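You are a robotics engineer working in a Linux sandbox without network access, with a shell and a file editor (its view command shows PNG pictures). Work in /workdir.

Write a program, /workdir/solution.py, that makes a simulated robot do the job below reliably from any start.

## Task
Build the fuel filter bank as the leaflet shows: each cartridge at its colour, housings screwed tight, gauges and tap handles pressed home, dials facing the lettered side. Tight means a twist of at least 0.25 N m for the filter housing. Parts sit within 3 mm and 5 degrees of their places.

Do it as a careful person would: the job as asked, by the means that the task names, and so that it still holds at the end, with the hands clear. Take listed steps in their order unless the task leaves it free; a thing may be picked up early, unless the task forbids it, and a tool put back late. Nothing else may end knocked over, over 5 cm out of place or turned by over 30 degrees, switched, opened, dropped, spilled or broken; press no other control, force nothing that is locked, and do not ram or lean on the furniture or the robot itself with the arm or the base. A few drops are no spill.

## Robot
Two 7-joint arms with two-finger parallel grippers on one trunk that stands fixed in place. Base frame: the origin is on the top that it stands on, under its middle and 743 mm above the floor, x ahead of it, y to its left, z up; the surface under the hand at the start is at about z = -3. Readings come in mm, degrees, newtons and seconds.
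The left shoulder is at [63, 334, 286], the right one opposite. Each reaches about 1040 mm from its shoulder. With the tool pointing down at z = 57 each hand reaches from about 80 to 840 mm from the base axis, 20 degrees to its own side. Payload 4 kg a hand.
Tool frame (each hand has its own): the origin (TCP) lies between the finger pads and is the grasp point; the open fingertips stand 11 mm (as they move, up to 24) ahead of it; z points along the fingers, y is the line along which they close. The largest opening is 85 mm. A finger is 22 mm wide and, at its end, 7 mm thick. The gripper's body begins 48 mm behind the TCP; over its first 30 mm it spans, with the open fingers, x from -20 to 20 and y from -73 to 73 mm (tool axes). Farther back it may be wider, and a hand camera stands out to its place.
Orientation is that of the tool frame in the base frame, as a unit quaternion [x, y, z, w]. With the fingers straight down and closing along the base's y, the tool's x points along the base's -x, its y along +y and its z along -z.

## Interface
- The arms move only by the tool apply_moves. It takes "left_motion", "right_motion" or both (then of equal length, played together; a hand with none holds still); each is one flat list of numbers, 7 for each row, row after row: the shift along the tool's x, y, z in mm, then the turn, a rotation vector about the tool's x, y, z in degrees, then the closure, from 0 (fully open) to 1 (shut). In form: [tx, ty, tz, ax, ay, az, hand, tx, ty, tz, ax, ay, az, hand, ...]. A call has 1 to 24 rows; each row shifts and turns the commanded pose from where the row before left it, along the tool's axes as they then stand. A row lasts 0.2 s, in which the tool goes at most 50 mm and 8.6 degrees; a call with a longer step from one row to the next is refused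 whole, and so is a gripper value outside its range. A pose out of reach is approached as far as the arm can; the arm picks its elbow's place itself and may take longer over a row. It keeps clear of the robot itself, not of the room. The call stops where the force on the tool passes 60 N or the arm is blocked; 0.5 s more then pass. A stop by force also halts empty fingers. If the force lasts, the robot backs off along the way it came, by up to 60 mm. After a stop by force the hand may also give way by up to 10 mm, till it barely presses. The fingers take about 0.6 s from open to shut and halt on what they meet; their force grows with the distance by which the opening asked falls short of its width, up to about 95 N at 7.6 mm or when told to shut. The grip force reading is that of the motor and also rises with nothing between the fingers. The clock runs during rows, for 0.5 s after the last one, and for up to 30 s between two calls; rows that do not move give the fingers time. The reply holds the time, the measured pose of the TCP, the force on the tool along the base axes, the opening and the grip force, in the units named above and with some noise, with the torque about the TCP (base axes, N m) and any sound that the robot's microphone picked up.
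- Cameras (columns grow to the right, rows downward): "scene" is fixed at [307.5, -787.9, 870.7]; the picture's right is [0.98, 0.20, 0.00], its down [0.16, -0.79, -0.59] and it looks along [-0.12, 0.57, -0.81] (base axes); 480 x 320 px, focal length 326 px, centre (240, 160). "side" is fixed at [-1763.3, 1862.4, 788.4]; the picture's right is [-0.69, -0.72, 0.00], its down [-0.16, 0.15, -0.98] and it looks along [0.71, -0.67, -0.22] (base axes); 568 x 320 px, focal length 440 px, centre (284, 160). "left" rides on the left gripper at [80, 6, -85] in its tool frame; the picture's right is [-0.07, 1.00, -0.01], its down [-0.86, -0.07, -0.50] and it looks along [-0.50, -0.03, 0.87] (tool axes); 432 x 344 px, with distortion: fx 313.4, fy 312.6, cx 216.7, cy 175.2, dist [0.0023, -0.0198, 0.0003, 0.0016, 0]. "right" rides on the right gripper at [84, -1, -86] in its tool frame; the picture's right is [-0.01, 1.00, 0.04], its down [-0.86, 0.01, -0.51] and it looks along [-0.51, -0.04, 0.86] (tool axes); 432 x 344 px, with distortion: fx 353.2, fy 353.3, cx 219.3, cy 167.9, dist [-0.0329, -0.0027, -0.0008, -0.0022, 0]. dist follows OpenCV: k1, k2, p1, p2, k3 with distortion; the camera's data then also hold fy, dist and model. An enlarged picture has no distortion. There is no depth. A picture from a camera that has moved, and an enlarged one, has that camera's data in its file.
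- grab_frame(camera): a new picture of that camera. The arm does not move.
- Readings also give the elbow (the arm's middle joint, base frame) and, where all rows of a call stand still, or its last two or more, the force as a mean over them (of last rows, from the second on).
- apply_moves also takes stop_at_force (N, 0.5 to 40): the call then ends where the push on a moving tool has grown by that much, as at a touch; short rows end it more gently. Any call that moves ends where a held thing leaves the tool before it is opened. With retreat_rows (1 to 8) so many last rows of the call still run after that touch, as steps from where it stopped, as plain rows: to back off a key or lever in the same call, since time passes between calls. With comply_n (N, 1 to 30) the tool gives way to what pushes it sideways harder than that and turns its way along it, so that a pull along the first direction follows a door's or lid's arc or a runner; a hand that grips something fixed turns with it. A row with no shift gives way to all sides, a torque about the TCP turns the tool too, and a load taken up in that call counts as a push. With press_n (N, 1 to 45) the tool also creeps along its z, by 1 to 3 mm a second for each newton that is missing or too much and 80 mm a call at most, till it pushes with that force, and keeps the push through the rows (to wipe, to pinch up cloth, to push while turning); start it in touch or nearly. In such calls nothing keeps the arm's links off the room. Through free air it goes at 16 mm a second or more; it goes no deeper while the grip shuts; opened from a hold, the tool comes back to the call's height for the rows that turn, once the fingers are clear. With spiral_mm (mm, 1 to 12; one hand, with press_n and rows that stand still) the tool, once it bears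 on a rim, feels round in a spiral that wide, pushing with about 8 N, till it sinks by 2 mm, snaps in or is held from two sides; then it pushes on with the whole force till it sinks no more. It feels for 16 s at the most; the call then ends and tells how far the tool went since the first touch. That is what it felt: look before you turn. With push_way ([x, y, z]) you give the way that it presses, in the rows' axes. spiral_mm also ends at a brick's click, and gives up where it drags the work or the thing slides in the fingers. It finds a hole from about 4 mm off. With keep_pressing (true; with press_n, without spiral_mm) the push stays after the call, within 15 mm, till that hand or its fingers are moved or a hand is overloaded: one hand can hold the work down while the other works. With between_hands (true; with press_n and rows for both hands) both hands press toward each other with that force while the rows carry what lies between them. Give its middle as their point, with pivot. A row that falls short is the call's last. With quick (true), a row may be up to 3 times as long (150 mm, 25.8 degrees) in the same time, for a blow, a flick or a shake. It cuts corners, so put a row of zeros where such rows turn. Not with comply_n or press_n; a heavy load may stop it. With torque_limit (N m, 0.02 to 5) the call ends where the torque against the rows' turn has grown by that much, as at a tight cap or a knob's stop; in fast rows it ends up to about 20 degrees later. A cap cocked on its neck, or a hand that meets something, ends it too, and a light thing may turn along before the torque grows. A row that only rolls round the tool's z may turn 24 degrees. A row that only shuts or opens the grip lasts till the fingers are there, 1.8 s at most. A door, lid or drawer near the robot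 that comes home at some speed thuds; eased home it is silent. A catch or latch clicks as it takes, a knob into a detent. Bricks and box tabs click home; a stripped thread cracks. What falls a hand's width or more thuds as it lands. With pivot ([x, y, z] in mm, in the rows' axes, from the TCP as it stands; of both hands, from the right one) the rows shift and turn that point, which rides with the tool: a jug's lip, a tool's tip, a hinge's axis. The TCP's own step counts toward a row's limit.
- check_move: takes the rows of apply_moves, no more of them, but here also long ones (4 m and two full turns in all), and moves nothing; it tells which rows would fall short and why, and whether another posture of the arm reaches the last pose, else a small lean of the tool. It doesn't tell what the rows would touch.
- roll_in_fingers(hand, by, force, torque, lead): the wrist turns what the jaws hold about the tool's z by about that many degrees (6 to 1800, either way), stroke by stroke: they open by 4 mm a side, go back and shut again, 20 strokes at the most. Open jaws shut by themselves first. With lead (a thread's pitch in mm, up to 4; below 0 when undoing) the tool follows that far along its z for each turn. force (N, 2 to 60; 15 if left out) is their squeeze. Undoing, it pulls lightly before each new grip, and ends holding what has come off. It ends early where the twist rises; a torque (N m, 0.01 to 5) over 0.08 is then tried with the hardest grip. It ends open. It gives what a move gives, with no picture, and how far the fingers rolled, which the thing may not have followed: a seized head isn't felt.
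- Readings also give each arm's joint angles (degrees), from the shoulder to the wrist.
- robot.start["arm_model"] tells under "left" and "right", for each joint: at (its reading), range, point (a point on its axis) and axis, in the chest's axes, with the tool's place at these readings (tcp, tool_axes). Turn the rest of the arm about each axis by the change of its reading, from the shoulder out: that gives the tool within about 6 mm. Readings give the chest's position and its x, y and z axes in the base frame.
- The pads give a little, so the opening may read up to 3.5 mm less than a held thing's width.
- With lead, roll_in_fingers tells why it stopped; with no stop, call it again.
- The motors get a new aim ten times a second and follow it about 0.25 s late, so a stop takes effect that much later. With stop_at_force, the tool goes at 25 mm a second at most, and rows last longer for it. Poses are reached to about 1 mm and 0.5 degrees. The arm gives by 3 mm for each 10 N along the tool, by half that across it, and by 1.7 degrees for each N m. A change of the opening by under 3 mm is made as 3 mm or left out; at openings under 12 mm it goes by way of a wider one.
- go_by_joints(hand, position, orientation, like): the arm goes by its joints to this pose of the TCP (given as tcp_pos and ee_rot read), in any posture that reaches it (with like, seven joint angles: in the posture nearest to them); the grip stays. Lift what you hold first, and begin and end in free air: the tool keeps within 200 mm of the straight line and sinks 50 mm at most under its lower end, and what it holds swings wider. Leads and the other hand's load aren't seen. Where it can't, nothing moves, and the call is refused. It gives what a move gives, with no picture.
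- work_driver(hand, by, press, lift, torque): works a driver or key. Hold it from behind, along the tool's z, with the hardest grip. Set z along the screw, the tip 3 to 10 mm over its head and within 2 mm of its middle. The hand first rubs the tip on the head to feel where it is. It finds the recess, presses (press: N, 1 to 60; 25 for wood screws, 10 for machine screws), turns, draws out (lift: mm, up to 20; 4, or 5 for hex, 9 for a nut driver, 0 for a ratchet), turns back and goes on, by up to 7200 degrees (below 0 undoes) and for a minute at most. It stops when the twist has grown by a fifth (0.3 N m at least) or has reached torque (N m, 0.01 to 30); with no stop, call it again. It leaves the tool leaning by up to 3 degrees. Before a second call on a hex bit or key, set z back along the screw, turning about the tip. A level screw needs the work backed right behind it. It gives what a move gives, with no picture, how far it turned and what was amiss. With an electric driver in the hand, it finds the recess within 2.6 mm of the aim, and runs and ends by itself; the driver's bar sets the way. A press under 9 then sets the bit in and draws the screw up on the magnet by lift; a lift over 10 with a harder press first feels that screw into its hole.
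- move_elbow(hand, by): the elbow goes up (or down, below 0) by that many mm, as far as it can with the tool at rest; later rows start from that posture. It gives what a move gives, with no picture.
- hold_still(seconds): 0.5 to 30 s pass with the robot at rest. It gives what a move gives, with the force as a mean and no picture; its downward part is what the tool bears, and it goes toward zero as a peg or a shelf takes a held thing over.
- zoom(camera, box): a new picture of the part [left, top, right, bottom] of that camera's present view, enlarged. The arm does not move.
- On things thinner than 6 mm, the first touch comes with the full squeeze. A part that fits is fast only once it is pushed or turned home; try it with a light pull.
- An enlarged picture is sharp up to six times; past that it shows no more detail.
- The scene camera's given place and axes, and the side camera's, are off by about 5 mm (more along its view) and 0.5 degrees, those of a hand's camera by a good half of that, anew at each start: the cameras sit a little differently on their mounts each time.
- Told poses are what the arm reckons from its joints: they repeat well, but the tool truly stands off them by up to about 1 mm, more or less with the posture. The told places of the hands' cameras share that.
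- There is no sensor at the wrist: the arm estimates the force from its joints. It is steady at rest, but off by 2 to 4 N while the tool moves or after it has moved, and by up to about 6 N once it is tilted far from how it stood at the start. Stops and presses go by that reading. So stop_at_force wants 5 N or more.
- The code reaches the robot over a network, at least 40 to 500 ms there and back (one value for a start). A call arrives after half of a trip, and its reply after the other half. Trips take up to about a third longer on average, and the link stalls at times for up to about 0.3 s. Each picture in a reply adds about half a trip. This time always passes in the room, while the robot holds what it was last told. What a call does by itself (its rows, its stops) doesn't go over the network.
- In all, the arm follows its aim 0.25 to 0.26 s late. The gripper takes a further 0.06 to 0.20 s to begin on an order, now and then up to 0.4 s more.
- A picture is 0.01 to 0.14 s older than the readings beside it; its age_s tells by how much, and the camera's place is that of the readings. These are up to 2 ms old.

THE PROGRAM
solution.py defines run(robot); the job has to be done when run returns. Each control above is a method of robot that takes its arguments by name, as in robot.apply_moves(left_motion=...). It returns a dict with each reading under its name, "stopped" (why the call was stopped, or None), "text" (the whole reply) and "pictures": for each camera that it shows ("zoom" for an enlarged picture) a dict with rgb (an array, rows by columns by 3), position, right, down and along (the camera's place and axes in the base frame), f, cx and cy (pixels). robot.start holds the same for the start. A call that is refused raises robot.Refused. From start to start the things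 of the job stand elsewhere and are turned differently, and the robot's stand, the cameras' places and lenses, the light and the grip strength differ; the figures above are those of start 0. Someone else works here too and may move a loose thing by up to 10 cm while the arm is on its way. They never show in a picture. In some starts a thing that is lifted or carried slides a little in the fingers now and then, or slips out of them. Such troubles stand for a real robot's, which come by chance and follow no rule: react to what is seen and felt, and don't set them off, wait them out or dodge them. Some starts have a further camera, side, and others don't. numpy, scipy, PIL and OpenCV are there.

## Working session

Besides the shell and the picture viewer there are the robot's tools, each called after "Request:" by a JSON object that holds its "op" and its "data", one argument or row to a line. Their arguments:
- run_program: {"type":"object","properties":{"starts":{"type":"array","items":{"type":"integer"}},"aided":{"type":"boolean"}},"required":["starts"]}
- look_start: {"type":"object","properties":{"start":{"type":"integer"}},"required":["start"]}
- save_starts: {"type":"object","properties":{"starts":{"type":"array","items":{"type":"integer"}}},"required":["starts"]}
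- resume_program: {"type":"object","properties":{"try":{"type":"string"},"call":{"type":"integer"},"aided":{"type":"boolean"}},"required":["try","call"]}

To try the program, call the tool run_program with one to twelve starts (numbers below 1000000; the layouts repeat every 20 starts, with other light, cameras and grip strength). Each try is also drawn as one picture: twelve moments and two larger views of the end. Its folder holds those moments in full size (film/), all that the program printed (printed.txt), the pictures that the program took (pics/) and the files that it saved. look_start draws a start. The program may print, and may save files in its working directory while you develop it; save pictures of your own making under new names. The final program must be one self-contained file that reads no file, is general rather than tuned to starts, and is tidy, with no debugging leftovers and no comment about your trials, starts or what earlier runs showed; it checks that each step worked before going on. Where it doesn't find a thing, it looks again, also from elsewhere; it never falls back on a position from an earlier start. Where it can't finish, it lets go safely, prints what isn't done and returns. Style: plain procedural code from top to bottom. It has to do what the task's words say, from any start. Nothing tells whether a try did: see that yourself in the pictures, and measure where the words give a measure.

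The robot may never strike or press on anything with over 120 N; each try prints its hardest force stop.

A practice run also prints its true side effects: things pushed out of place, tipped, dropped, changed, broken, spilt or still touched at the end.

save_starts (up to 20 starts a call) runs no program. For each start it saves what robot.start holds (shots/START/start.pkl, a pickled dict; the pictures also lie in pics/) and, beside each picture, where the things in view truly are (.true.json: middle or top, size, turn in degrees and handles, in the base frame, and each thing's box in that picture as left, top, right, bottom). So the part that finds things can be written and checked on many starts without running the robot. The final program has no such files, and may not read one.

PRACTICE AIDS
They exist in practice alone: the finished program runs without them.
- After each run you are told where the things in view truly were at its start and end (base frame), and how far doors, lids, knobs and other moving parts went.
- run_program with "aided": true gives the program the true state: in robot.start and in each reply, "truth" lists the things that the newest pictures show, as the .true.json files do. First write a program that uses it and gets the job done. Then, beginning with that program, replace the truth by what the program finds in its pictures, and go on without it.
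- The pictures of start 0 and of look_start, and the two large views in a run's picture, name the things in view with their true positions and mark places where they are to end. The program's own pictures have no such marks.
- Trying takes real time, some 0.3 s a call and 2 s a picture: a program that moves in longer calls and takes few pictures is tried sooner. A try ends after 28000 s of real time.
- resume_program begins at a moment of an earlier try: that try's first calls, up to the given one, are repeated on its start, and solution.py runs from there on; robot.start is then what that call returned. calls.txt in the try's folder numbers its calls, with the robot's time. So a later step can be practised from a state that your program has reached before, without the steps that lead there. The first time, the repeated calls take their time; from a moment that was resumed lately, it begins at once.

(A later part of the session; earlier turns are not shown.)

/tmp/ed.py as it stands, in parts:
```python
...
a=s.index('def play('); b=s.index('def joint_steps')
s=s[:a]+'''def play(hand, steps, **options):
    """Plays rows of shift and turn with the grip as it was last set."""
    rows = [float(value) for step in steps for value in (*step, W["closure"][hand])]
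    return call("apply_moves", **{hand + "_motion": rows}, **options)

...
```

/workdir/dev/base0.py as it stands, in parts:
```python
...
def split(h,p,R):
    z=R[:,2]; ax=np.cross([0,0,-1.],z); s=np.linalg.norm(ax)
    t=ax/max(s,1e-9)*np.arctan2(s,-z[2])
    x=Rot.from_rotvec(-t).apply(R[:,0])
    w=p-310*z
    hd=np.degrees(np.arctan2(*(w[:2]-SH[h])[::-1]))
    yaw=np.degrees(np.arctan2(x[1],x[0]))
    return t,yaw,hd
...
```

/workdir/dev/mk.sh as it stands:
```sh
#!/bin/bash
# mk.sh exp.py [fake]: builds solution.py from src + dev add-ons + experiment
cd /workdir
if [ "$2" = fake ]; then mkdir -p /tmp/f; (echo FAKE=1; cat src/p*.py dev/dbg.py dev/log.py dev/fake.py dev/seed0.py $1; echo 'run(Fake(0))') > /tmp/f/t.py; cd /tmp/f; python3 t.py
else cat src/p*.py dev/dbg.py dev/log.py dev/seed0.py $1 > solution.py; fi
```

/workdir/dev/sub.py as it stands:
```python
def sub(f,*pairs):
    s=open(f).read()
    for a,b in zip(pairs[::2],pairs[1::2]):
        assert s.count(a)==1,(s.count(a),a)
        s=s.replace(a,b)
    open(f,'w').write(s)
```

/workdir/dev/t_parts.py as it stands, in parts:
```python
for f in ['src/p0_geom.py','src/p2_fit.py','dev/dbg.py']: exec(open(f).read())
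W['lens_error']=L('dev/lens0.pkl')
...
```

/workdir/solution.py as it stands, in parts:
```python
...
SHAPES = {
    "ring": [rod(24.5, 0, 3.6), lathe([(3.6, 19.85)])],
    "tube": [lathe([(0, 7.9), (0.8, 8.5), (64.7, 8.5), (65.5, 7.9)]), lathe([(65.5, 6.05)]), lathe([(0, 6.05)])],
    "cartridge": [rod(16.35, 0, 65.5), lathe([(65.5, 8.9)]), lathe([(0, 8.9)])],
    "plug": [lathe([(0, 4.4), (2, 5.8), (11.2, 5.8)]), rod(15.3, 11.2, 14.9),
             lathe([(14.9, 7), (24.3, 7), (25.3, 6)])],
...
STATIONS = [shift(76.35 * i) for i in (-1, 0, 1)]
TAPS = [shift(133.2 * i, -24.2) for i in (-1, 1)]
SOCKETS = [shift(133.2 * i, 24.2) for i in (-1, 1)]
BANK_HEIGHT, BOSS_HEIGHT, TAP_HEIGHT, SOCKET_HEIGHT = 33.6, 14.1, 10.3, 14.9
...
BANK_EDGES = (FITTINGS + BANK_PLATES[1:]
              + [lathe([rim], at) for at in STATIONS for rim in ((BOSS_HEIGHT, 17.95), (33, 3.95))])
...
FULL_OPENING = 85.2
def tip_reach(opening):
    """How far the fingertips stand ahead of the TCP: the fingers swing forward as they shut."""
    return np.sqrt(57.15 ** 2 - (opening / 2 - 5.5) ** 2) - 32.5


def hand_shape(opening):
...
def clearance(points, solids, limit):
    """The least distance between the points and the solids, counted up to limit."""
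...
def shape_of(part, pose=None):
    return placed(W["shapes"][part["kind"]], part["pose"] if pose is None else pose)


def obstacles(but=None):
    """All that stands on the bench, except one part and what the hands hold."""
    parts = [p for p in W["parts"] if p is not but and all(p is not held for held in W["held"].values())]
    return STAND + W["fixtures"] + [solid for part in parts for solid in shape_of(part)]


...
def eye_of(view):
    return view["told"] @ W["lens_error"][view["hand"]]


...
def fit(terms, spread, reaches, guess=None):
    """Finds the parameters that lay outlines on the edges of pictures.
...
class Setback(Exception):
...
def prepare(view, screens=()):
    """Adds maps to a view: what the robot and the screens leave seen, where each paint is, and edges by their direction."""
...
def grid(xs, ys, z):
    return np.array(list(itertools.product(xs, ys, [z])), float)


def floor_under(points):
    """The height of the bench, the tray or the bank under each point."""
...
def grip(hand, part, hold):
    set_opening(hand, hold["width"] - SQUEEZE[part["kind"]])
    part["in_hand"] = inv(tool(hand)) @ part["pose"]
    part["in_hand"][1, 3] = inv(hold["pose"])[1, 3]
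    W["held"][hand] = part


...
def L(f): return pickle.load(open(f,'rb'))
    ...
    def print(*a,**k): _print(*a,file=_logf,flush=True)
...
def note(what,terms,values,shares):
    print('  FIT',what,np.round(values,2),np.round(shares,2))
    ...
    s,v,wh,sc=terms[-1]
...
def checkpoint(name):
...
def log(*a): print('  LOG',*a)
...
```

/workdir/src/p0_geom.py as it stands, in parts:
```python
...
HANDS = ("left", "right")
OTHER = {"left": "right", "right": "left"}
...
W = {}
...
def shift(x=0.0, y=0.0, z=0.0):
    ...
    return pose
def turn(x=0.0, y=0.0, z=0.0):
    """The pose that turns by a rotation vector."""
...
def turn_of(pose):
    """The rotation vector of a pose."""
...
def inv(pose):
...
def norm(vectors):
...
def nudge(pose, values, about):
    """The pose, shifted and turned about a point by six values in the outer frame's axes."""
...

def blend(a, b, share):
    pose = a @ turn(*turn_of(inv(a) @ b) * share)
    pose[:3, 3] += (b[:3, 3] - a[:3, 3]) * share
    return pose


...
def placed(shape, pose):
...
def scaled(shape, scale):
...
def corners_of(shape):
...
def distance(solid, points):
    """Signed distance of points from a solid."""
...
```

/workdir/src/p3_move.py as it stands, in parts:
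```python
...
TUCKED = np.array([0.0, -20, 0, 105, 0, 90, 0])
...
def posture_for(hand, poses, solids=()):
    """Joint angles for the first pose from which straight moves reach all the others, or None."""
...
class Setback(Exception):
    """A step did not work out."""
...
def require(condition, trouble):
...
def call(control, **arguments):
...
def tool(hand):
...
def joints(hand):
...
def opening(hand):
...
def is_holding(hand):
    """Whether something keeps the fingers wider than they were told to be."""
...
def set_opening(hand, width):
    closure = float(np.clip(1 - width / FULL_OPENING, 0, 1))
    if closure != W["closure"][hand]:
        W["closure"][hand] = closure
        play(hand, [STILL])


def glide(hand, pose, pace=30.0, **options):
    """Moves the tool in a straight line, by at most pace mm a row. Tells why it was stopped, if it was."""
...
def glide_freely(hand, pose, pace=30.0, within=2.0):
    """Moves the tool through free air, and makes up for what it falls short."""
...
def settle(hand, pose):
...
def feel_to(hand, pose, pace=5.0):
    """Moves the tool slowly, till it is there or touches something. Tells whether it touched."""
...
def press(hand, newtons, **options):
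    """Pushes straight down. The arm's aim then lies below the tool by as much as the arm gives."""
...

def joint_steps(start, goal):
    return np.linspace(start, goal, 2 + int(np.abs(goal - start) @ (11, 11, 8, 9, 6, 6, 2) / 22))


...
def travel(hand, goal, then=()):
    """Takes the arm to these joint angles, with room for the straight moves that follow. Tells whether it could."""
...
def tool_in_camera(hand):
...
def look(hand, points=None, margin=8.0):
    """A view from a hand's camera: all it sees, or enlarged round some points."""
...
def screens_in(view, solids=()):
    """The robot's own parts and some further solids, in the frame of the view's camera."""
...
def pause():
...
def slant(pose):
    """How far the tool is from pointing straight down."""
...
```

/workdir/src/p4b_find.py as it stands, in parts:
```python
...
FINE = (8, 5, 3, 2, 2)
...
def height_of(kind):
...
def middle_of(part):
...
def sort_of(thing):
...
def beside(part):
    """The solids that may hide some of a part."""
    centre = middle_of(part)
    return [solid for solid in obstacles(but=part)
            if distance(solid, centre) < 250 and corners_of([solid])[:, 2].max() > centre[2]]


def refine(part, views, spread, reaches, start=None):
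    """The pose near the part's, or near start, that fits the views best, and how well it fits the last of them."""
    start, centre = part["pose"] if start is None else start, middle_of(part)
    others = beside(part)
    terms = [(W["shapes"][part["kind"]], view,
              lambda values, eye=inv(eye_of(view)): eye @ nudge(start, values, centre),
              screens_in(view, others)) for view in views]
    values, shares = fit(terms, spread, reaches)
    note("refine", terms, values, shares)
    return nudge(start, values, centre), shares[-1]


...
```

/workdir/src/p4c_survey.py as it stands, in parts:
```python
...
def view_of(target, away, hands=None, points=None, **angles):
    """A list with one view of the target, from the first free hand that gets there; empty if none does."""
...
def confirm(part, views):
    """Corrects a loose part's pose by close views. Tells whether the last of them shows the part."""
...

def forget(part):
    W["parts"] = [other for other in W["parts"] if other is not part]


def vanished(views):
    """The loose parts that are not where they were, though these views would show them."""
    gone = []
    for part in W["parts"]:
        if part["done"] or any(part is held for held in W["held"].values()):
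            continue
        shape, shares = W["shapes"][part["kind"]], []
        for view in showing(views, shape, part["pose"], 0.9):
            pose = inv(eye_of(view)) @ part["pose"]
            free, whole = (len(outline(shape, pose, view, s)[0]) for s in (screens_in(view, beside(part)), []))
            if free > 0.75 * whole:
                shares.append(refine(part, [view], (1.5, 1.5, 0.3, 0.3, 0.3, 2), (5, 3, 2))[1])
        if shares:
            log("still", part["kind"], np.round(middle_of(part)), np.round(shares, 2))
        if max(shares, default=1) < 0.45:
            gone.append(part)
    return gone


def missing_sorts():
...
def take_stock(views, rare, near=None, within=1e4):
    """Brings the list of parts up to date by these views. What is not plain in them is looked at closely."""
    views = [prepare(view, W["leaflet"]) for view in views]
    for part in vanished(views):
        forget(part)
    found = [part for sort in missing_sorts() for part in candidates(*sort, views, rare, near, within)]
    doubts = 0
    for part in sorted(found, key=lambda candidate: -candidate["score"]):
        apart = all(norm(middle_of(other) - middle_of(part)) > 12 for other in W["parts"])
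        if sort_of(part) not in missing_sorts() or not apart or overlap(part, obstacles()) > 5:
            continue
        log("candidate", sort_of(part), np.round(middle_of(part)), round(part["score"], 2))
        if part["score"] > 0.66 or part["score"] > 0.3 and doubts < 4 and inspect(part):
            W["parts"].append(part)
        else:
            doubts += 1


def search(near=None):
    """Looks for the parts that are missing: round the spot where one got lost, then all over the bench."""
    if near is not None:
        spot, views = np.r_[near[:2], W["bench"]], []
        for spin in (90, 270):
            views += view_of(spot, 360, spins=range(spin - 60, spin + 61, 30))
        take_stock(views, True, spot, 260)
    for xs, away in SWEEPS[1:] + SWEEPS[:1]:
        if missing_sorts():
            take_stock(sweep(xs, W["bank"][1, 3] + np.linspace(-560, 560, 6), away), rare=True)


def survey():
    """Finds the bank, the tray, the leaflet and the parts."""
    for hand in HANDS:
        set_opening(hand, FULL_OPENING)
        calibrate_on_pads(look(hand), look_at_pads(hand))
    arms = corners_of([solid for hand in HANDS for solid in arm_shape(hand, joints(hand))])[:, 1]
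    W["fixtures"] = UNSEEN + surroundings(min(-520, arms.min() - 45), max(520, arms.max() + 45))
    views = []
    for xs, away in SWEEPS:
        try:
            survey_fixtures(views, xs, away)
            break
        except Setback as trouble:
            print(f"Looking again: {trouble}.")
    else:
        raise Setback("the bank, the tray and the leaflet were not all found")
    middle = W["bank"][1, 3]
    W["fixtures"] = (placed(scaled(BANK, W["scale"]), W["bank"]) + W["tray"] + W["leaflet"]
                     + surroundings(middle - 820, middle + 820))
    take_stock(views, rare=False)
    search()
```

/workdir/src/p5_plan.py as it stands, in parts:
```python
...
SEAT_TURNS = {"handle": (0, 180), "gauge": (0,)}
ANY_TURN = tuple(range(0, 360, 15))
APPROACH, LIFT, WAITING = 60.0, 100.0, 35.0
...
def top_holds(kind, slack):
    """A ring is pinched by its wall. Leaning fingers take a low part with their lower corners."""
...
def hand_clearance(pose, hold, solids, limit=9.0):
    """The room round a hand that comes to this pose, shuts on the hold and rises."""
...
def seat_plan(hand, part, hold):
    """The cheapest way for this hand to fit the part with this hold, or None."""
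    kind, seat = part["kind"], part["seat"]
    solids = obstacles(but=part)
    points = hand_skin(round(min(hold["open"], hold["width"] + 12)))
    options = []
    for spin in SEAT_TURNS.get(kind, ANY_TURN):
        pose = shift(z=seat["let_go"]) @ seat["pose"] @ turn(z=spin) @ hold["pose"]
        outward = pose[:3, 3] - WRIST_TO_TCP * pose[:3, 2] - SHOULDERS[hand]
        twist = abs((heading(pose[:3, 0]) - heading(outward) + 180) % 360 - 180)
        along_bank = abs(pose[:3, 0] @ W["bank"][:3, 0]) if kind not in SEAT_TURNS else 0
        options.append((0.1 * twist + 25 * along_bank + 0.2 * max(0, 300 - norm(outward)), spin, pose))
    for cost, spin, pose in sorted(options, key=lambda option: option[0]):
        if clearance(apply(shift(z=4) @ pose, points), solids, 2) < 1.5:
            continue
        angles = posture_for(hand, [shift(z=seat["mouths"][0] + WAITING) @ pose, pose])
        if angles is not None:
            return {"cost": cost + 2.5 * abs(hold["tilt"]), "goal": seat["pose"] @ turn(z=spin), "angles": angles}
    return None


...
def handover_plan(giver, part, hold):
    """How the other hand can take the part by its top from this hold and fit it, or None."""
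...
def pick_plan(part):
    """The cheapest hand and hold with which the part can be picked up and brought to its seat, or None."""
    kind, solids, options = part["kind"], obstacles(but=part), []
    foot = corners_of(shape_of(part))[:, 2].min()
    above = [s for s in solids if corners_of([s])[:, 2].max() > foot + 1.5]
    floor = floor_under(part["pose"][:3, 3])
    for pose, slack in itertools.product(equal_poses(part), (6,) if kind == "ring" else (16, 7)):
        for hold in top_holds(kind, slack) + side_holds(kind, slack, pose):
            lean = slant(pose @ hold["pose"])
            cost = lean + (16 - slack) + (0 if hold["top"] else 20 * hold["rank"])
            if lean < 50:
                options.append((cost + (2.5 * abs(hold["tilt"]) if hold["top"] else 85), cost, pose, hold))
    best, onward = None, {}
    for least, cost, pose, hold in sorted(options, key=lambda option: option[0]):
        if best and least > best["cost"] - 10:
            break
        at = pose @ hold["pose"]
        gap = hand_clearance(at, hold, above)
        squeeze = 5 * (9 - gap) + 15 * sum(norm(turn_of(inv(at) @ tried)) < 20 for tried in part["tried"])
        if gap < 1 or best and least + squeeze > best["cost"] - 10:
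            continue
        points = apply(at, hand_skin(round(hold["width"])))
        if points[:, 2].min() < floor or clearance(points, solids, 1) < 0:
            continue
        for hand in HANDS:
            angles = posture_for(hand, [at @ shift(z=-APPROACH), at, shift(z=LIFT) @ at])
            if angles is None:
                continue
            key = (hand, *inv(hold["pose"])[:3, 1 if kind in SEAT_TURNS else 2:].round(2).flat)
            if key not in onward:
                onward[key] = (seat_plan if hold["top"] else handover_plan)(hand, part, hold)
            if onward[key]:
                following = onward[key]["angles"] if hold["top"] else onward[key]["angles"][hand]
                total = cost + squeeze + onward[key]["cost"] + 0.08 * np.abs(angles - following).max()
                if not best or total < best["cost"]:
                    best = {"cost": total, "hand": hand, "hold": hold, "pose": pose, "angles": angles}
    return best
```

```bash
cd /workdir && cat > src/p6_hand.py <<'E'


# ---------------------------------------------------------------- picking up, handing over, putting down

# How much narrower than a part the fingers are told to be, which sets the force of the grip.
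SQUEEZE = {"ring": 5, "tube": 3, "cartridge": 2.5, "plug": 4, "housing": 4, "handle": 8, "gauge": 8}


def held_pose(hand):
    return tool(hand) @ W["held"][hand]["in_hand"]


def present_hold(part):
    return dict(part["hold"], pose=inv(part["in_hand"]))


def measure_in_hand(hand, also=np.zeros((0, 3))):
    """Measures how the held part sits in the fingers. Returns the view, which also shows the further points."""
    part = W["held"][hand]
    pause()
    require(is_holding(hand), f"the {part['kind']} slipped out")
    view = look(hand, np.vstack([corners_of(shape_of(part, held_pose(hand))), also]), 16)
    pads = (0, 0, tip_reach(opening(hand)) - 6)
    term = (W["shapes"][part["kind"]], view,
            lambda values: tool_in_camera(hand) @ nudge(part["in_hand"], values, pads),
            placed(view["fingers"], tool_in_camera(hand)))
    values, (share,) = fit([term], (1.5, 0.4, 2, 1, 3, 1), (16, 12) + FINE)
    first = share
    for tilt, ahead, aside in itertools.product((0, 12, -12, 25, -25), (0, 5, 11, -5), (0, 6, -6)):
        if share < 0.8:
            slid, (slid_share,) = fit([term], (5, 0.4, 6, 1, 12, 1), (16, 12) + FINE, (aside, 0, ahead, 0, tilt, 0))
            if slid_share > share + 0.05:
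                values, share = slid, slid_share
    note("in hand", [term], values, [first, share])
    require(share > 0.45, f"the {part['kind']} is not clearly seen in the fingers")
    part["in_hand"] = nudge(part["in_hand"], values, pads)
    return view


def take(hand, part, hold):
    """Closes in on a part from where the hand waits and grips it. Backs off again if that fails."""
    waiting, goal = W["aim"][hand], part["pose"] @ hold["pose"]
    if not (feel_to(hand, goal @ shift(z=-30)) or feel_to(hand, goal)):
        settle(hand, goal)
    if apart(tool(hand), goal) < 2.5:
        set_opening(hand, hold["width"] - SQUEEZE[part["kind"]])
        if is_holding(hand) and opening(hand) < hold["width"] + 3.5:
            part.update(hold=hold, in_hand=inv(tool(hand)) @ part["pose"])
            part["in_hand"][1, 3] = inv(hold["pose"])[1, 3]
            W["held"] = {hand: part, OTHER[hand]: None}
            return
        set_opening(hand, hold["open"])
    part["tried"].append(goal)
    glide_freely(hand, waiting, 15)
    raise Setback(f"the {hand} hand missed the {part['kind']}")


def let_go(hand, hold):
    """Opens the fingers and draws the hand back."""
    W["held"][hand] = None
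    set_opening(hand, min(hold["open"], hold["width"] + 12))
    glide_freely(hand, tool(hand) @ shift(z=-APPROACH), 15)


def wait_at(hand, angles, hold, then=()):
    """Takes an empty hand to where it waits before a hold, and opens it for that hold."""
    set_opening(hand, min(opening(hand), hold["open"] - 8))
    require(travel(hand, angles, then), f"the {hand} arm has no clear way")
    set_opening(hand, hold["open"])
    pause()


def pick_up(plan, wary):
    """Picks a part up, after checking that it still lies there; if wary, that its neighbours do too."""
    part, hand, hold = plan["part"], plan["hand"], plan["hold"]
    part["pose"] = plan["pose"]
    part["tried"].append(part["pose"] @ hold["pose"])
    wait_at(hand, plan["angles"], hold, part["tried"][-1:])
    views = [prepare(look(hand), W["leaflet"]), look(hand, corners_of(shape_of(part)))]
    gone = [part] if not confirm(part, views) else vanished(views[:wary], but=part)
    for lost in gone:
        forget(lost)
    require(not gone, "a part is no longer where it was")
    require(hand_clearance(part["pose"] @ hold["pose"], hold, beside(part)) > -0.5, "a part lies otherwise than it seemed")
    take(hand, part, hold)
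    part["rest"] = part["pose"]
    glide_freely(hand, shift(z=LIFT) @ W["aim"][hand], 15)
    measure_in_hand(hand)


def hand_over(giver):
    """Lets the other hand take the held part by its top."""
    part, taker = W["held"][giver], OTHER[giver]
    for _ in range(3):
        hold = present_hold(part)
        plan = handover_plan(giver, part, hold)
        require(plan and travel(giver, plan["angles"][giver]), "the hands cannot meet")
        wait_at(taker, plan["angles"][taker], plan["hold"])
        measure_in_hand(giver)
        if apart(hold["pose"], inv(part["in_hand"])) < 3:
            break
    part["pose"] = held_pose(giver)
    view = look(taker, corners_of(shape_of(part)))
    view["arms"] = placed(hand_shape(opening(giver)), tool(giver))
    pose, share = refine(part, [view], (1, 1, 1, 1, 1, 1), (16, 12) + FINE)
    log("handover", round(share, 2), np.round(pose[:3, 3] - part["pose"][:3, 3], 1))
    if share > 0.5:
        part["pose"] = pose
    take(taker, part, plan["hold"])
    let_go(giver, hold)
    measure_in_hand(taker)


def free_places(hand):
    """Joint angles from which the held part can be lowered onto free bench; between the hands comes first."""
    part, solids = W["held"][hand], obstacles()
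    spots = grid(range(150, 520, 25), W["bank"][1, 3] + np.arange(-500, 501, 25), W["bench"])
    spots = [spot for spot in spots if clearance(spot[None], solids, 75) >= 75]
    for spot in sorted(spots, key=lambda spot: norm(spot[:2] - (380, W["bank"][1, 3] / 3)))[:40]:
        for spin in (0, 45, -45, 90, -90, 135, -135, 180):
            pose = turn(z=spin) @ (np.eye(4) if part["hold"]["top"] else part["rest"])
            corners = corners_of(shape_of(part, pose))
            goal = shift(*spot - (*corners[:, :2].mean(0), corners[:, 2].min())) @ pose @ inv(part["in_hand"])
            if slant(goal) < 55 and hand_clearance(goal, part["hold"], solids) > 5:
                angles = posture_for(hand, [shift(z=APPROACH) @ goal, goal])
                if angles is not None:
                    yield angles


def put_down(hand):
    """Lowers the held part till it touches, on free bench if there is a way to some, and lets it go."""
    part = W["held"][hand]
    for angles in itertools.islice(free_places(hand), 4):
        if travel(hand, angles):
            break
    height = corners_of(shape_of(part, held_pose(hand)))[:, 2].min() - W["bench"]
    feel_to(hand, shift(z=-height - 2) @ W["aim"][hand])
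    part.update(pose=held_pose(hand), tried=[])
    let_go(hand, part["hold"])


# ---------------------------------------------------------------- fitting a part

# The push, in N, that a part gets while it is still held, and how high above its seat it may then be.
FIRST_PUSH = {"plug": 45, "handle": 32, "gauge": 32}
ENTERED = {"ring": 3, "tube": 10, "cartridge": 20, "plug": 5, "housing": 8.6, "handle": 5, "gauge": 5}
TIGHT, PITCH = 0.5, 2.0


def bring_over_seat(hand):
    """Carries the held part to above its seat. Returns the tool's pose at which the part would sit in the seat."""
    part = W["held"][hand]
    for _ in range(3):
        hold = present_hold(part)
        plan = seat_plan(hand, part, hold)
        require(plan and travel(hand, plan["angles"], [plan["goal"] @ hold["pose"]]), "there is no way to the seat")
        view = measure_in_hand(hand, corners_of(shape_of(part, plan["goal"])))
        if apart(hold["pose"], inv(part["in_hand"])) < 3:
            break
    fitted = [other for other in W["parts"] if other["done"]]
    tubes = [p for p in fitted if p["kind"] == "tube" and norm((p["pose"] - plan["goal"])[:2, 3]) < 5]
    marks = placed(scaled(BANK_EDGES, W["scale"]), W["bank"]) + [solid for p in fitted for solid in shape_of(p)]
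    offset = np.zeros(3)
    for shape, screens, spread in [(marks, [], 0.7)] + [(shape_of(tube), beside(tube), 0.25) for tube in tubes]:
        term = (shape, view, lambda values: inv(eye_of(view)) @ shift(*offset + values),
                screens_in(view, placed(screens, shift(z=-1)) + shape_of(part, held_pose(hand))))
        values, (share,) = fit([term], (spread, spread, spread / 3), FINE)
        note("seat", [term], values, [share])
        offset = offset + values * (share > 0.4)
    return shift(*offset) @ plan["goal"] @ inv(part["in_hand"])


def lower(hand, goal, seat):
    """Moves down toward the goal, carefully through each mouth of the seat, till something stops the hand."""
    for mouth in seat["mouths"]:
        if feel_to(hand, shift(z=mouth + 3) @ goal):
            return
        settle(hand, shift(z=mouth + 3) @ goal)
        if feel_to(hand, shift(z=max(mouth - 6, seat["let_go"])) @ W["aim"][hand] @ np.eye(4) if False else
                   shift(z=max(-9, seat["let_go"] - mouth - 3)) @ W["aim"][hand], 1.2):
            return
    if not seat["let_go"]:
        feel_to(hand, shift(z=-1) @ goal, 3)


def insert(hand):
    """Sets the held part into its seat and lets it go."""
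    part = W["held"][hand]
    kind, seat = part["kind"], part["seat"]
    for attempt in range(3):
        goal = bring_over_seat(hand)

        def height():
            return tool(hand)[2, 3] - goal[2, 3] - seat["let_go"]

        lower(hand, goal, seat)
        log("lowered", kind, np.round(tool(hand)[:3, 3] - goal[:3, 3], 1))
        pause()
        if is_holding(hand) and kind != "ring" and height() < seat["mouths"][-1] + 2:
            if attempt and height() > seat["mouths"][-1] - 2:
                press(hand, 12, spiral_mm=3)
            if kind in FIRST_PUSH or height() > ENTERED[kind] * W["scale"]:
                press(hand, FIRST_PUSH.get(kind, 6))
            log("pushed", kind, np.round(tool(hand)[:3, 3] - goal[:3, 3], 1))
        if height() < ENTERED[kind] * W["scale"] or not is_holding(hand):
            leave_on_seat(part)
            return let_go(hand, part["hold"])
        glide_freely(hand, shift(z=seat["mouths"][0] + WAITING) @ goal, 15)
        measure_in_hand(hand)
    raise Setback(f"the {kind} does not go into its seat")


def leave_on_seat(part):
    part.update(pose=part["seat"]["pose"], done=True)
    part["seat"]["part"] = part


def find_on_seat(part, view):
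    """The pose in which a view shows the part on its seat, or a little above it; or None."""
    results = [refine(part, [view], (0.7, 0.7, 3, 1, 1, 2), (12,) + FINE, shift(z=up) @ part["pose"]) for up in (0, 6)]
    pose, share = max(results, key=lambda result: result[1])
    log("on seat", part["kind"], np.round(pose[:3, 3] - part["pose"][:3, 3], 1), np.round(turn_of(inv(part["pose"]) @ pose), 1), round(share, 2))
    return pose if share > 0.5 and norm((pose - part["pose"])[:2, 3]) < 3 else None


def check_seat(part):
    """Where the part is seen on its seat, from where the nearest hand stands or else from two sides; or None."""
    corners = corners_of(shape_of(part))
    hand = min(HANDS, key=lambda hand: norm(tool(hand)[:3, 3] - middle_of(part)))
    pause()
    pose = find_on_seat(part, look(hand, corners, 15))
    for bearings in ((180, 135, 225), (0, 45, 315, 90, 270)):
        if pose is None:
            for view in view_of(middle_of(part), 320, points=corners, leans=(22, 12), bearings=bearings):
                pose = find_on_seat(part, view)
    return pose


def come_over(part, hold):
    """Brings a hand over a part that is on its seat. Returns the hand, and its pose for the hold on the seated part."""
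    plans = [(plan["cost"], hand, plan) for hand in HANDS if (plan := seat_plan(hand, part, hold))]
    require(plans, f"no hand reaches the top of the {part['kind']}")
    _, hand, plan = min(plans, key=lambda item: item[0] + 0.1 * norm(tool(item[1])[:3, 3] - middle_of(part)))
    wait_at(hand, plan["angles"], hold, [plan["goal"] @ hold["pose"]])
    return hand, plan["goal"] @ hold["pose"]


def push_down(part, newtons):
    """Pushes on a part's top with the fingertips. Returns how far above its seat the part is then felt to be."""
    width = 41 * W["scale"] if part["kind"] == "ring" else 0.0
    hold = {"pose": shift(z=height_of(part["kind"]) + tip_reach(width)) @ turn(y=180), "width": width, "open": width, "tilt": 0,
            "turns": ANY_TURN if part["kind"] not in SEAT_TURNS else (0, 180)}
    hand, goal = come_over(part, hold)
    above = shift(z=18 if part["kind"] == "ring" else 10) @ goal
    if not feel_to(hand, above):
        feel_to(hand, shift(z=-6) @ goal, 2)
    log("touched", part["kind"], np.round(tool(hand)[:3, 3] - goal[:3, 3], 1))
    if newtons > 8 and tool(hand)[2, 3] > goal[2, 3] - 3:
        press(hand, min(newtons, 45))
        if newtons > 45:
            glide(hand, shift(z=0.3 * (45 - newtons)) @ W["aim"][hand], 0.5)
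    height = tool(hand)[2, 3] - goal[2, 3]
    log("felt", part["kind"], np.round(tool(hand)[:3, 3] - goal[:3, 3], 1))
    glide_freely(hand, shift(z=height + APPROACH) @ goal, 15)
    return height


def screw_down(part, undo_first):
    """Turns a housing that sits on its thread. Tells whether the twist rose to the tight torque."""
    hold = top_holds("housing", 12)[0]
    hand, goal = come_over(part, hold)
    require(not feel_to(hand, shift(z=50) @ goal), "something is in the way above the housing")
    pause()
    pose = find_on_seat(part, look(hand, corners_of(shape_of(part)), 15))
    goal = shift(*((0, 0) if pose is None else (pose - part["pose"])[:2, 3]), 6.5) @ goal
    require(not feel_to(hand, goal), "the fingers do not pass the housing")
    settle(hand, goal)
    if undo_first:
        roll(hand, by=-540, force=40, torque=0.9, lead=-PITCH)
    set_opening(hand, hold["width"] - SQUEEZE["housing"])
    press(hand, 8)
    for _ in range(4):
        stopped = roll(hand, by=1440, force=20, torque=TIGHT, lead=PITCH)
        if stopped:
            break
    let_go(hand, hold)
    return "torque asked for" in (stopped or "")


def secure(part):
    """Checks that a part is on its seat, and presses or screws it home."""
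    kind = part["kind"]
    pose = check_seat(part)
    if kind in ("ring", "tube", "cartridge") and (pose is None or pose[2, 3] > part["pose"][2, 3] + 2):
        push_down(part, 12)
        pose = check_seat(part)
    if pose is None:
        part["seat"]["part"] = None
        forget(part)
        raise Setback(f"the {kind} is not on its seat")
    if kind == "housing":
        home = any(screw_down(part, undo_first) and push_down(part, 8) < 2 for undo_first in (False, True))
    elif kind in FIRST_PUSH:
        home = push_down(part, 45) < 1.2 or push_down(part, 54) < 2
    else:
        home = pose[2, 3] < part["pose"][2, 3] + 3
    require(home, f"the {kind} is not home")
E
cat > src/p7_job.py <<'E'


# ---------------------------------------------------------------- the job

def list_seats():
    """The seats in the leaflet's order. Mouths are the heights above the seat at which the part's foot enters something."""
    scale, top = W["scale"], BOSS_HEIGHT + 65.5

    def seat(kind, at, height, mouths, colour=None):
        return {"kind": kind, "colour": colour, "part": None, "mouths": [(mouth - height) * scale for mouth in mouths],
                "let_go": mouths[0] * scale - 5 if kind == "ring" else 0.0,
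                "pose": W["bank"] @ shift(*at[:2, 3] * scale, height * scale)}

    return ([seat("ring", at, 0, [33]) for at in STATIONS]
            + [seat("tube", at, BOSS_HEIGHT, [33]) for at in STATIONS]
            + [seat("cartridge", at, BOSS_HEIGHT, [top], colour) for at, colour in zip(STATIONS, W["labels"])]
            + [seat("plug", at, top - 11.2, [top]) for at in STATIONS]
            + [seat("housing", at, 3.6, [top + 4, BOSS_HEIGHT]) for at in STATIONS]
            + [seat("handle", at, TAP_HEIGHT, [22.8], colour) for at, colour in zip(TAPS, ("red", "green"))]
            + [seat("gauge", at, SOCKET_HEIGHT - 13.1, [SOCKET_HEIGHT]) for at in SOCKETS])


def free_hands():
    """Puts down what a hand still holds, and notes where a part has slipped out."""
    for hand in HANDS:
        part = W["held"][hand]
        if part:
            pause()
            if is_holding(hand):
                put_down(hand)
                continue
            part["pose"] = held_pose(hand)
            W["held"][hand] = None
            if part["seat"] and norm((part["pose"] - part["seat"]["pose"])[:2, 3]) < 8:
                leave_on_seat(part)
            else:
                forget(part)


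def best_pick(parts, seat):
    for part in parts:
        part["seat"] = seat
    return min(filter(None, map(pick_plan, parts)), key=lambda plan: plan["cost"], default=None)


def rearrange(wanted):
    """Moves a wanted part, or else the nearest part that crowds one, to free bench."""
    def nearness(part):
        return min(norm(middle_of(part) - middle_of(other)) for other in wanted)

    for part in sorted(loose_parts(), key=nearness):
        plan = nearness(part) < 150 and best_pick([part], None)
        if plan:
            pick_up(plan, wary=False)
            return put_down(plan["hand"])


def fill(seat):
    """Fits a part to a seat, trying anew after a setback. Tells whether it did."""
    for attempt in range(8):
        try:
            free_hands()
            if not seat["part"]:
                if W["lost_at"] or not loose_parts(seat):
                    search()
                if not loose_parts(seat):
                    print(f"No {seat['kind']} is to be found.")
                    return False
                plan = best_pick(loose_parts(seat), seat)
                if not plan:
                    rearrange(loose_parts(seat))
                    continue
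                log("PLAN", sort_of(seat), plan["hand"], round(plan["cost"]), np.round(middle_of(plan["part"])), {k: round(v, 1) for k, v in plan["hold"].items() if k != "pose"})
                pick_up(plan, wary=attempt < 2)
                if not plan["hold"]["top"]:
                    hand_over(plan["hand"])
                insert(plan["hand"] if plan["hold"]["top"] else OTHER[plan["hand"]])
            secure(seat["part"])
            return True
        except Setback as trouble:
            print(f"Setback with a {seat['kind']}: {trouble}.")
    return False


def stand_clear():
    """Frees the hands and draws both arms back from the work."""
    try:
        free_hands()
        for hand in HANDS:
            any(travel(hand, np.r_[first, TUCKED[1:6], joints(hand)[6]]) for first in (0, 30, -30))
    except Setback as trouble:
        print(f"The hands could not be drawn back: {trouble}.")


def begin(robot):
    W.update(robot=robot, now=robot.start, bench=-3.0, scale=1.0, shapes=SHAPES, parts=[], lost_at=[], fixtures=[],
             held=dict.fromkeys(HANDS), closure=dict.fromkeys(HANDS, 1.0), grey={},
             lens_error=dict.fromkeys(HANDS, np.eye(4)), mounts={hand: [] for hand in HANDS})
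    W["aim"] = {hand: tool(hand) for hand in HANDS}


def run(robot):
    begin(robot)
    try:
        survey()
    except Setback as trouble:
        print(f"Nothing is fitted: {trouble}.")
        return
    seats = list_seats()
    while seats and fill(seats[0]):
        seats.pop(0)
    stand_clear()
    names = [" ".join(filter(None, sort_of(seat)[::-1])) for seat in seats]
    print(f"Not done: {', '.join(names)}." if seats else "The filter bank is built.")
E
cat > /tmp/e.py <<'E'
exec(open('dev/sub.py').read())
sub('src/p6_hand.py','''shift(z=max(mouth - 6, seat["let_go"])) @ W["aim"][hand] @ np.eye(4) if False else
                   shift(z=max(-9''','shift(z=max(-9')
sub('src/p0_geom.py','def blend(','''def apart(a, b):
    """By how many mm or degrees two poses differ, whichever is more."""
    return max(norm(a[:3, 3] - b[:3, 3]), norm(turn_of(inv(a) @ b)))


def blend(''')
sub('src/p3_move.py','''    if closure != W["closure"][hand]:''','''    if abs(closure - W["closure"][hand]) > 0.01:''',
'''def joint_steps(''','''def roll(hand, **arguments):
    """Turns what is between the fingers about the tool's axis. Tells why it stopped, if it did."""
    stopped = call("roll_in_fingers", hand=hand, **arguments)["stopped"]
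    W["aim"][hand], W["closure"][hand] = tool(hand), 1 - opening(hand) / FULL_OPENING
    return stopped


def joint_steps(''',
'''            break
        pause()
''','''            break
        set_opening(hand, FULL_OPENING)
        pause()
''')
sub('src/p4b_find.py','''    """The solids that may hide some of a part."""
    centre = middle_of(part)
    return [solid for solid in obstacles(but=part)
            if distance(solid, centre) < 250 and corners_of([solid])[:, 2].max() > centre[2]]''',
'''    """The solids round a part that rise above its foot."""
    centre, foot = middle_of(part), corners_of(shape_of(part))[:, 2].min()
    return [solid for solid in obstacles(but=part)
            if distance(solid, centre) < 350 and corners_of([solid])[:, 2].max() > foot + 1.5]''',
'''    note("refine", terms, values, shares)
''','''    note("refine", terms, values, shares) if len(reaches) > 5 else 0
''')
sub('src/p4c_survey.py','''def forget(part):
''','''def loose_parts(seat=None):
    """The parts that lie about; given a seat, those that would fit it."""
    return [part for part in W["parts"] if not part["done"] and all(part is not held for held in W["held"].values())
            and (not seat or sort_of(part) == sort_of(seat))]


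def forget(part):
    W["lost_at"].append(middle_of(part))
''','def vanished(views):','def vanished(views, but=None):',
'''    for part in W["parts"]:
        if part["done"] or any(part is held for held in W["held"].values()):
            continue
        shape, shares''','''    for part in loose_parts():
        shape, shares''','if max(shares, default=1) < 0.45:','if max(shares, default=1) < 0.45 and part is not but:',
'''        apart = all(norm(middle_of(other) - middle_of(part)) > 12 for other in W["parts"])
        if sort_of(part) not in missing_sorts() or not apart or''','''        taken = any(norm(middle_of(other) - middle_of(part)) < 12 for other in W["parts"])
        if sort_of(part) not in missing_sorts() or taken or''',
'''def search(near=None):''','def search():','''    if near is not None:
        spot, views = np.r_[near[:2], W["bench"]], []
        for spin in (90, 270):
            views += view_of(spot, 360, spins=range(spin - 60, spin + 61, 30))
        take_stock(views, True, spot, 260)
''','''    for x, y, _ in W["lost_at"][:4]:
        if missing_sorts():
            spot, views = np.array([x, y, W["bench"]]), []
            for spin in (90, 270):
                views += view_of(spot, 360, spins=range(spin - 60, spin + 61, 30))
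            take_stock(views, True, spot, 260)
''','''6), away), rare=True)
''','''6), away), rare=True)
    W["lost_at"] = []
''')
sub('src/p5_plan.py','''    foot = corners_of(shape_of(part))[:, 2].min()
    above = [s for s in solids if corners_of([s])[:, 2].max() > foot + 1.5]
    floor = floor_under(part["pose"][:3, 3])
''','''    around, foot = beside(part), corners_of(shape_of(part))[:, 2].min()
''','hand_clearance(at, hold, above)','hand_clearance(at, hold, around)',
'''points[:, 2].min() < floor or''','''points[:, 2].min() < min(W["bench"], foot) or''',
'''            key = (hand,''','''            if not part["seat"]:
                return {"cost": cost, "part": part, "hand": hand, "hold": hold, "pose": pose, "angles": angles}
            key = (hand,''','best = {"cost": total, "hand"','best = {"cost": total, "part": part, "hand"',
'for spin in SEAT_TURNS.get(kind, ANY_TURN):','for spin in hold.get("turns") or SEAT_TURNS.get(kind, ANY_TURN):')
E
python3 /tmp/e.py
cat > dev/e7.py <<'E'
_fill=fill; _run=run
def fill(seat):
    W['k']=W.get('k',-1)+1; print('SEAT',W['k'],sort_of(seat),'wall',round(time.time()-T0)); checkpoint(str(W['k'])); return _fill(seat)
def run(robot):
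    global T0; T0=time.time()
    if os.path.exists('/workdir/dev/resume.txt') and robot.start['t']>1:
        d,k=open('/workdir/dev/resume.txt').read().split()
        W.update(L(f'/workdir/runs/{d}/ck_{k}.pkl')); st=L(f'/workdir/runs/{d}/start.pkl'); pickle.dump(st,open('start.pkl','wb'))
        W.update(robot=robot,now={**st,**robot.start},k=int(k)-1); robot.start=st
        seats=list_seats()[int(k):]
        while seats and fill(seats[0]): seats.pop(0)
        stand_clear(); print('LEFT',len(seats))
    else:
        pickle.dump({k:v for k,v in robot.start.items()},open('start.pkl','wb')); _run(robot)
    _print(''.join(l for l in open('log.txt') if l.startswith(('Setback','Not','The','No ','Look','LEFT'))), 'wall',round(time.time()-T0))
E
bash dev/mk.sh dev/e7.py; python3 -m pyflakes solution.py 2>/dev/null | head; python3 -c "import ast;ast.parse(open('solution.py').read())"
```

```text
(no output)
```

```bash
cd /workdir && python3 - <<'E'
exec(open('dev/sub.py').read())
sub('src/p6_hand.py','''    part["tried"].append(goal)
''','','''    view = look(taker, corners_of(shape_of(part)))
    view["arms"] = placed(hand_shape(opening(giver)), tool(giver))
    pose, share = refine(part, [view], (1, 1''','''    pose, share = refine(part, [look(taker, corners_of(shape_of(part)))], (1, 1''')
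E
cat > dev/lg.sh <<'E'
#!/bin/bash
# lg.sh run [seat regex] : compact log without plain moves
sed -e 's/STOP stopped in row \([0-9]*\).*force on the tool changed.*/STOPF \1/' -e 's/ M\[[^]]*\]//' -e 's/np.float64//g; s/array//g; s/  */ /g' /workdir/runs/$1/log.txt | grep -v -P '^ #\d+ (?!.*(STOP |heard|roll_))' 
E
bash dev/mk.sh dev/e7.py
```

```text
(no output)
```

Request:
{"op": "run_program", "data": {
  "starts": [20]
}}

```text
start 20: the program ran to its end; ended at 457 s after 203 calls; force stops 0; side effects: none; picture: runs/015_start20/film.png
truly, at the start (base frame, mm): seal ring middle [206.0, -330.0, 16.0], turned 70.0 degrees; core tube middle [360.0, -327.0, 39.0], turned -168.0 degrees; coarse cartridge middle [389.0, 304.0, 30.0], turned 51.0 degrees; end plug middle [220.0, -141.0, 10.0], turned -14.0 degrees; seal ring middle [207.0, -399.0, 16.0], turned 102.0 degrees; core tube middle [394.0, -404.0, 39.0], turned 104.0 degrees; medium cartridge middle [301.0, 187.0, 30.0], turned -146.0 degrees; end plug middle [475.0, -514.0, 10.0], turned 169.0 degrees; seal ring middle [202.0, -475.0, 16.0], turned 94.0 degrees; core tube middle [371.0, -479.0, 39.0], turned -7.0 degrees; fine cartridge middle [429.0, 238.0, 30.0], turned 20.0 degrees; end plug middle [360.0, -161.0, 10.0], turned -41.0 degrees; filter housing middle [308.0, 428.0, 47.0], turned -115.0 degrees; filter housing middle [556.0, 261.0, 21.0], turned 138.0 degrees; filter housing middle [410.0, 153.0, 21.0], turned -70.0 degrees; pressure gauge middle [305.0, -328.0, 16.0], turned 2.0 degrees
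truly, at the end (base frame, mm): seal ring middle [266.0, 35.0, 33.0], turned 59.0 degrees; core tube middle [361.0, -329.0, 39.0], turned -166.0 degrees; coarse cartridge middle [389.0, 304.0, 30.0], turned 51.0 degrees; end plug middle [220.0, -141.0, 10.0], turned -14.0 degrees; seal ring middle [219.0, -396.0, 14.0], turned 141.0 degrees; core tube middle [398.0, -405.0, 39.0], turned 107.0 degrees; medium cartridge middle [301.0, 187.0, 30.0], turned -146.0 degrees; end plug middle [475.0, -514.0, 10.0], turned 169.0 degrees; seal ring middle [272.0, -42.0, 40.0], turned 103.0 degrees; core tube middle [377.0, -481.0, 39.0], turned -5.0 degrees; fine cartridge middle [429.0, 238.0, 30.0], turned 20.0 degrees; end plug middle [360.0, -161.0, 10.0], turned -41.0 degrees; filter housing middle [308.0, 428.0, 47.0], turned -115.0 degrees; filter housing middle [556.0, 261.0, 21.0], turned 138.0 degrees; filter housing middle [410.0, 153.0, 21.0], turned -70.0 degrees; pressure gauge middle [306.0, -332.0, 16.0], turned 4.0 degrees
Setback with a ring: the left hand missed the ring.
Setback with a ring: a part is no longer where it was.
Setback with a ring: a part lies otherwise than it seemed.
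Not done: ring, tube, tube, tube, yellow cartridge, red cartridge, blue cartridge, plug, plug, plug, housing, housing, housing, red handle, green handle, gauge, gauge.
 wall 430
```

```bash
cd /workdir && bash dev/lg.sh 015_start20 | sed -n '/labels/,$p' | cut -c1-170; sed -n '/SEAT 2/,/missed/p' runs/015_start20/log.txt | cut -c1-200
```

```text
 LOG labels [((1.0), ('yellow', 'blue', 'red')), ((2.0842105263157897), ('yellow', 'red', 'blue'))]
 LOG candidate ('cartridge', 'red') [301. 187. 31.] 0.95
 LOG candidate ('cartridge', 'blue') [429. 239. 31.] 0.92
 LOG candidate ('cartridge', 'yellow') [389. 305. 31.] 0.9
 LOG candidate ('ring', None) [ 203. -475. 16.] 0.87
 LOG candidate ('ring', None) [ 207. -330. 16.] 0.86
 LOG candidate ('plug', None) [ 360. -161. 11.] 0.86
 LOG candidate ('ring', None) [ 207. -399. 16.] 0.85
 LOG candidate ('handle', 'red') [135. 135. 6.] 0.85
 LOG candidate ('gauge', None) [ 554. -369. 7.] 0.79
 LOG candidate ('plug', None) [ 475. -514. 11.] 0.77
 LOG candidate ('plug', None) [ 219. -140. 11.] 0.77
 LOG candidate ('handle', 'green') [353. 260. 6.] 0.71
 LOG candidate ('housing', None) [556. 261. 22.] 0.69
 LOG candidate ('tube', None) [ 394. -403. 40.] 0.66
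 LOG candidate ('gauge', None) [ 305. -328. 16.] 0.66
 FIT refine [ 0.2 0.12 -0.3 -0.5 -0.28 -1.66] [0.86]
 LOG confirm gauge [ 305. -328. 16.] [0.86]
 LOG candidate ('tube', None) [ 360. -326. 40.] 0.65
 FIT refine [ 0.12 -0.1 0.03 0.13 -0.1 -0. ] [0.9]
 LOG confirm tube [ 360. -326. 40.] [0.9]
 LOG candidate ('housing', None) [410. 153. 22.] 0.63
 FIT refine [-0.01 0.3 -0.24 0.41 0.22 0.17] [0.87]
 FIT refine [ 0.69 -2.04 0.42 2.78 0.88 -0.52] [0.62]
 LOG confirm housing [410. 153. 22.] [0.87, 0.62]
 LOG candidate ('tube', None) [ 370. -479. 40.] 0.6
 FIT refine [ 0.35 0.16 0.17 0.06 -0.01 -0. ] [0.91]
 LOG confirm tube [ 370. -479. 40.] [0.91]
 LOG candidate ('housing', None) [308. 428. 47.] 0.46
 FIT refine [-0.19 1.29 0.21 0.15 -0.05 0. ] [0.76]
 LOG confirm housing [308. 428. 47.] [0.76]
SEAT 0 ('ring', None) wall 259
CHECKPOINT 0 call 107
 LOG PLAN ('ring', None) left 21 [ 207. -330. 16.] {'width': (7.0), 'open': (13.0), 'tilt': 0, 'spin': 270, 'top': 1}
 FIT refine [-1.13 -0.07 0.01 0.01 0.01 -0. ] [0.98]
 FIT refine [ 0.09 0.05 0.09 0.06 -0.06 0. ] [0.99]
 LOG confirm ring [ 207. -330. 16.] [0.99]
 LOG still ring [ 205. -330. 17.] [0.98]
 LOG still ring [ 207. -399. 16.] [0.96]
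 FIT in hand [-0.43 -0.38 0.32 -0.16 -0.21 0.04] [0.9 0.9]
 FIT in hand [-0.02 0.03 0.06 -0.21 -0.21 0. ] [0.96 0.96]
 FIT seat [ 0.09 -0.14 -0.06] [0.91]
 LOG lowered ring [ 0.3 0.3 28.5]
 FIT refine [ 0.99 0.27 -0.65 0.03 0.03 -0.14] [0.96]
 FIT refine [ 0.47 0.22 -3.5 -0.06 -0.03 -0.04] [0.66]
 LOG on seat ring [ 1. 0.3 -0.6] [-0. 0. -0.1] 0.96
SEAT 1 ('ring', None) wall 300
CHECKPOINT 1 call 135
 LOG PLAN ('ring', None) right 63 [ 203. -475. 16.] {'width': (7.0), 'open': (13.0), 'tilt': -12, 'spin': 210, 'top': 1}
 FIT refine [-0.6 -0.04 -0.03 -0. -0.01 -0. ] [0.95]
 FIT refine [ 0.02 0.04 0.04 -0.02 -0.12 0. ] [1.]
 LOG confirm ring [ 203. -475. 16.] [1.0]
 LOG still ring [ 202. -475. 16.] [0.96]
 LOG still ring [ 207. -399. 16.] [0.93]
 FIT in hand [ 2.51 -0.7 -0.58 0.37 1. 0.18] [0.92 0.92]
 FIT in hand [-0.03 -0.21 0.55 0.2 0.21 -0.15] [0.98 0.98]
 FIT seat [0.31 0.11 0.07] [0.82]
 LOG lowered ring [ 0.4 -0.3 28. ]
 FIT refine [-0.33 -0.2 1.05 0.17 0.15 0.03] [0.69]
 FIT refine [ 0.12 0.11 -2.25 -0.2 0.22 -0.04] [0.69]
 LOG on seat ring [-0.3 -0.2 1. ] [-0.1 0.2 0. ] 0.69
SEAT 2 ('ring', None) wall 355
CHECKPOINT 2 call 163
 LOG PLAN ('ring', None) left 63 [ 207. -399. 16.] {'width': (7.0), 'open': (13.0), 'tilt': -12, 'spin': 300, 'top': 1}
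 FIT refine [-1.15 -0.03 -0.01 0.02 -0.03 -0. ] [0.99]
 FIT refine [ 0.02 -0.02 -0.12 0.08 -0.13 0. ] [1.]
 LOG confirm ring [ 207. -399. 16.] [1.0]
 LOG still ring [ 206. -399. 16.] [0.99]
 #177 t390.8 apply l p[200.5, -379.3, 40.5] F[-2.9, 0.3, 0.2] w2.0 g0.9 STOP stopped in row 1 (left hand): the held thing left the tool; the commanded pose is now the mea
Setback with a ring: the left hand missed the ring.
 LOG PLAN ('ring', None) left 64 [ 206. -399. 16.] {'width': (7.0), 'open': (13.0), 'tilt': -12, 'spin': 300, 'top': 1}
 FIT refine [ 3.89 1.66 -0.07 -0. 0.01 0. ] [0.35]
 FIT refine [ 3.11 0.84 -0.22 0.01 -0.02 0. ] [0.22]
 LOG confirm ring [ 206. -399. 16.] [0.22]
Setback with a ring: a part is no longer where it was.
 LOG still tube [ 394. -403. 40.] [0.76]
 LOG still gauge [ 306. -328. 15.] [0.92]
 LOG still tube [ 360. -326. 40.] [0.74 0.78]
 LOG still tube [ 371. -479. 40.] [0.59 0.58]
 LOG candidate ('ring', None) [ 219. -395. 12.] 0.88
 FIT refine [ 0.67 -4.43 -0.04 0.46 -0.05 1.78] [0.89]
 FIT refine [ 0.31 0.35 -0.68 2.07 -4.56 0.6 ] [0.9]
 LOG confirm gauge [ 306. -328. 15.] [0.9]
Setback with a ring: a part lies otherwise than it seemed.
Not done: ring, tube, tube, tube, yellow cartridge, red cartridge, blue cartridge, plug, plug, plug, housing, housing, housing, red handle, green handle, gauge, gauge.
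SEAT 2 ('ring', None) wall 355
CHECKPOINT 2 call 163
  LOG PLAN ('ring', None) left 63 [ 207. -399.   16.] {'width': np.float64(7.0), 'open': np.float64(13.0), 'tilt': -12, 'spin': 300, 'top': 1}
   #164 t365.7 apply l  p[188.0, 479.4, 400.5] F[-0.4, -0.2, -1.0] M[-0.04, -0.08, 0.2] w4.0 g0.0  
   #165 t369.5 go_by r  p[344.8, -428.8, 292.5] F[-0.1, 1.1, -0.1] M[-0.16, 0.01, 0.0] w12.8 g0.0  
   #166 t373.2 go_by r  p[61.2, -526.3, 401.2] F[1.7, 1.7, -0.9] M[-0.1, 0.21, -0.09] w12.8 g0.1  
   #167 t377.0 go_by l  p[556.4, 195.8, 361.8] F[-1.4, 0.0, -0.3] M[0.04, -0.08, 0.07] w4.0 g0.2  
   #168 t380.6 go_by l  p[213.2, -374.4, 99.6] F[-1.6, 1.0, 0.6] M[-0.16, -0.26, -0.03] w4.0 g0.1  
   #169 t381.6 apply l  p[213.2, -373.9, 99.4] F[-2.0, 0.1, -0.6] M[-0.38, -0.08, 0.09] w12.8 g0.0  
   #170 t382.7 hold_ l {'seconds': 0.5} p[213.1, -373.9, 99.2] F[-1.9, 0.2, -0.6] M[-0.38, -0.07, 0.08] w12.8 g0.1  
  FIT refine [-1.15 -0.03 -0.01  0.02 -0.03 -0.  ] [0.99]
  FIT refine [ 0.02 -0.02 -0.12  0.08 -0.13  0.  ] [1.]
  LOG confirm ring [ 207. -399.   16.] [1.0]
  LOG still ring [ 206. -399.   16.] [0.99]
   #173 t385.6 apply l {'stop_at_force': 8} p[205.9, -377.8, 69.9] F[-2.9, 0.9, 0.0] M[-0.25, -0.44, 0.22] w13.2 g0.0  
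   #174 t387.6 apply l {'stop_at_force': 8} p[200.1, -379.4, 40.5] F[-2.0, 0.3, -0.7] M[-0.01, -0.21, 0.32] w13.2 g0.1  
   #175 t388.5 apply l  p[200.4, -379.4, 40.5] F[-2.0, 0.4, -0.4] M[-0.05, -0.25, 0.3] w12.8 g0.1  
   #176 t389.6 hold_ l {'seconds': 0.5} p[200.4, -379.4, 40.5] F[-2.1, 0.6, -0.4] M[-0.09, -0.25, 0.32] w13.2 g0.1  
   #177 t390.8 apply l  p[200.5, -379.3, 40.5] F[-2.9, 0.3, 0.2] M[-0.12, -0.44, 0.16] w2.0 g0.9 STOP stopped in row 1 (left hand): the held thing left the tool; the commanded pose is now the measured
   #178 t391.8 apply l  p[200.6, -379.3, 40.5] F[-3.1, 0.3, 0.1] M[-0.13, -0.37, 0.15] w12.8 g0.1  
   #179 t393.5 apply l  p[213.5, -374.0, 99.3] F[-2.6, 0.1, -0.6] M[-0.18, -0.37, 0.06] w12.8 g0.0  
Setback with a ring: the left hand missed the ring.
```

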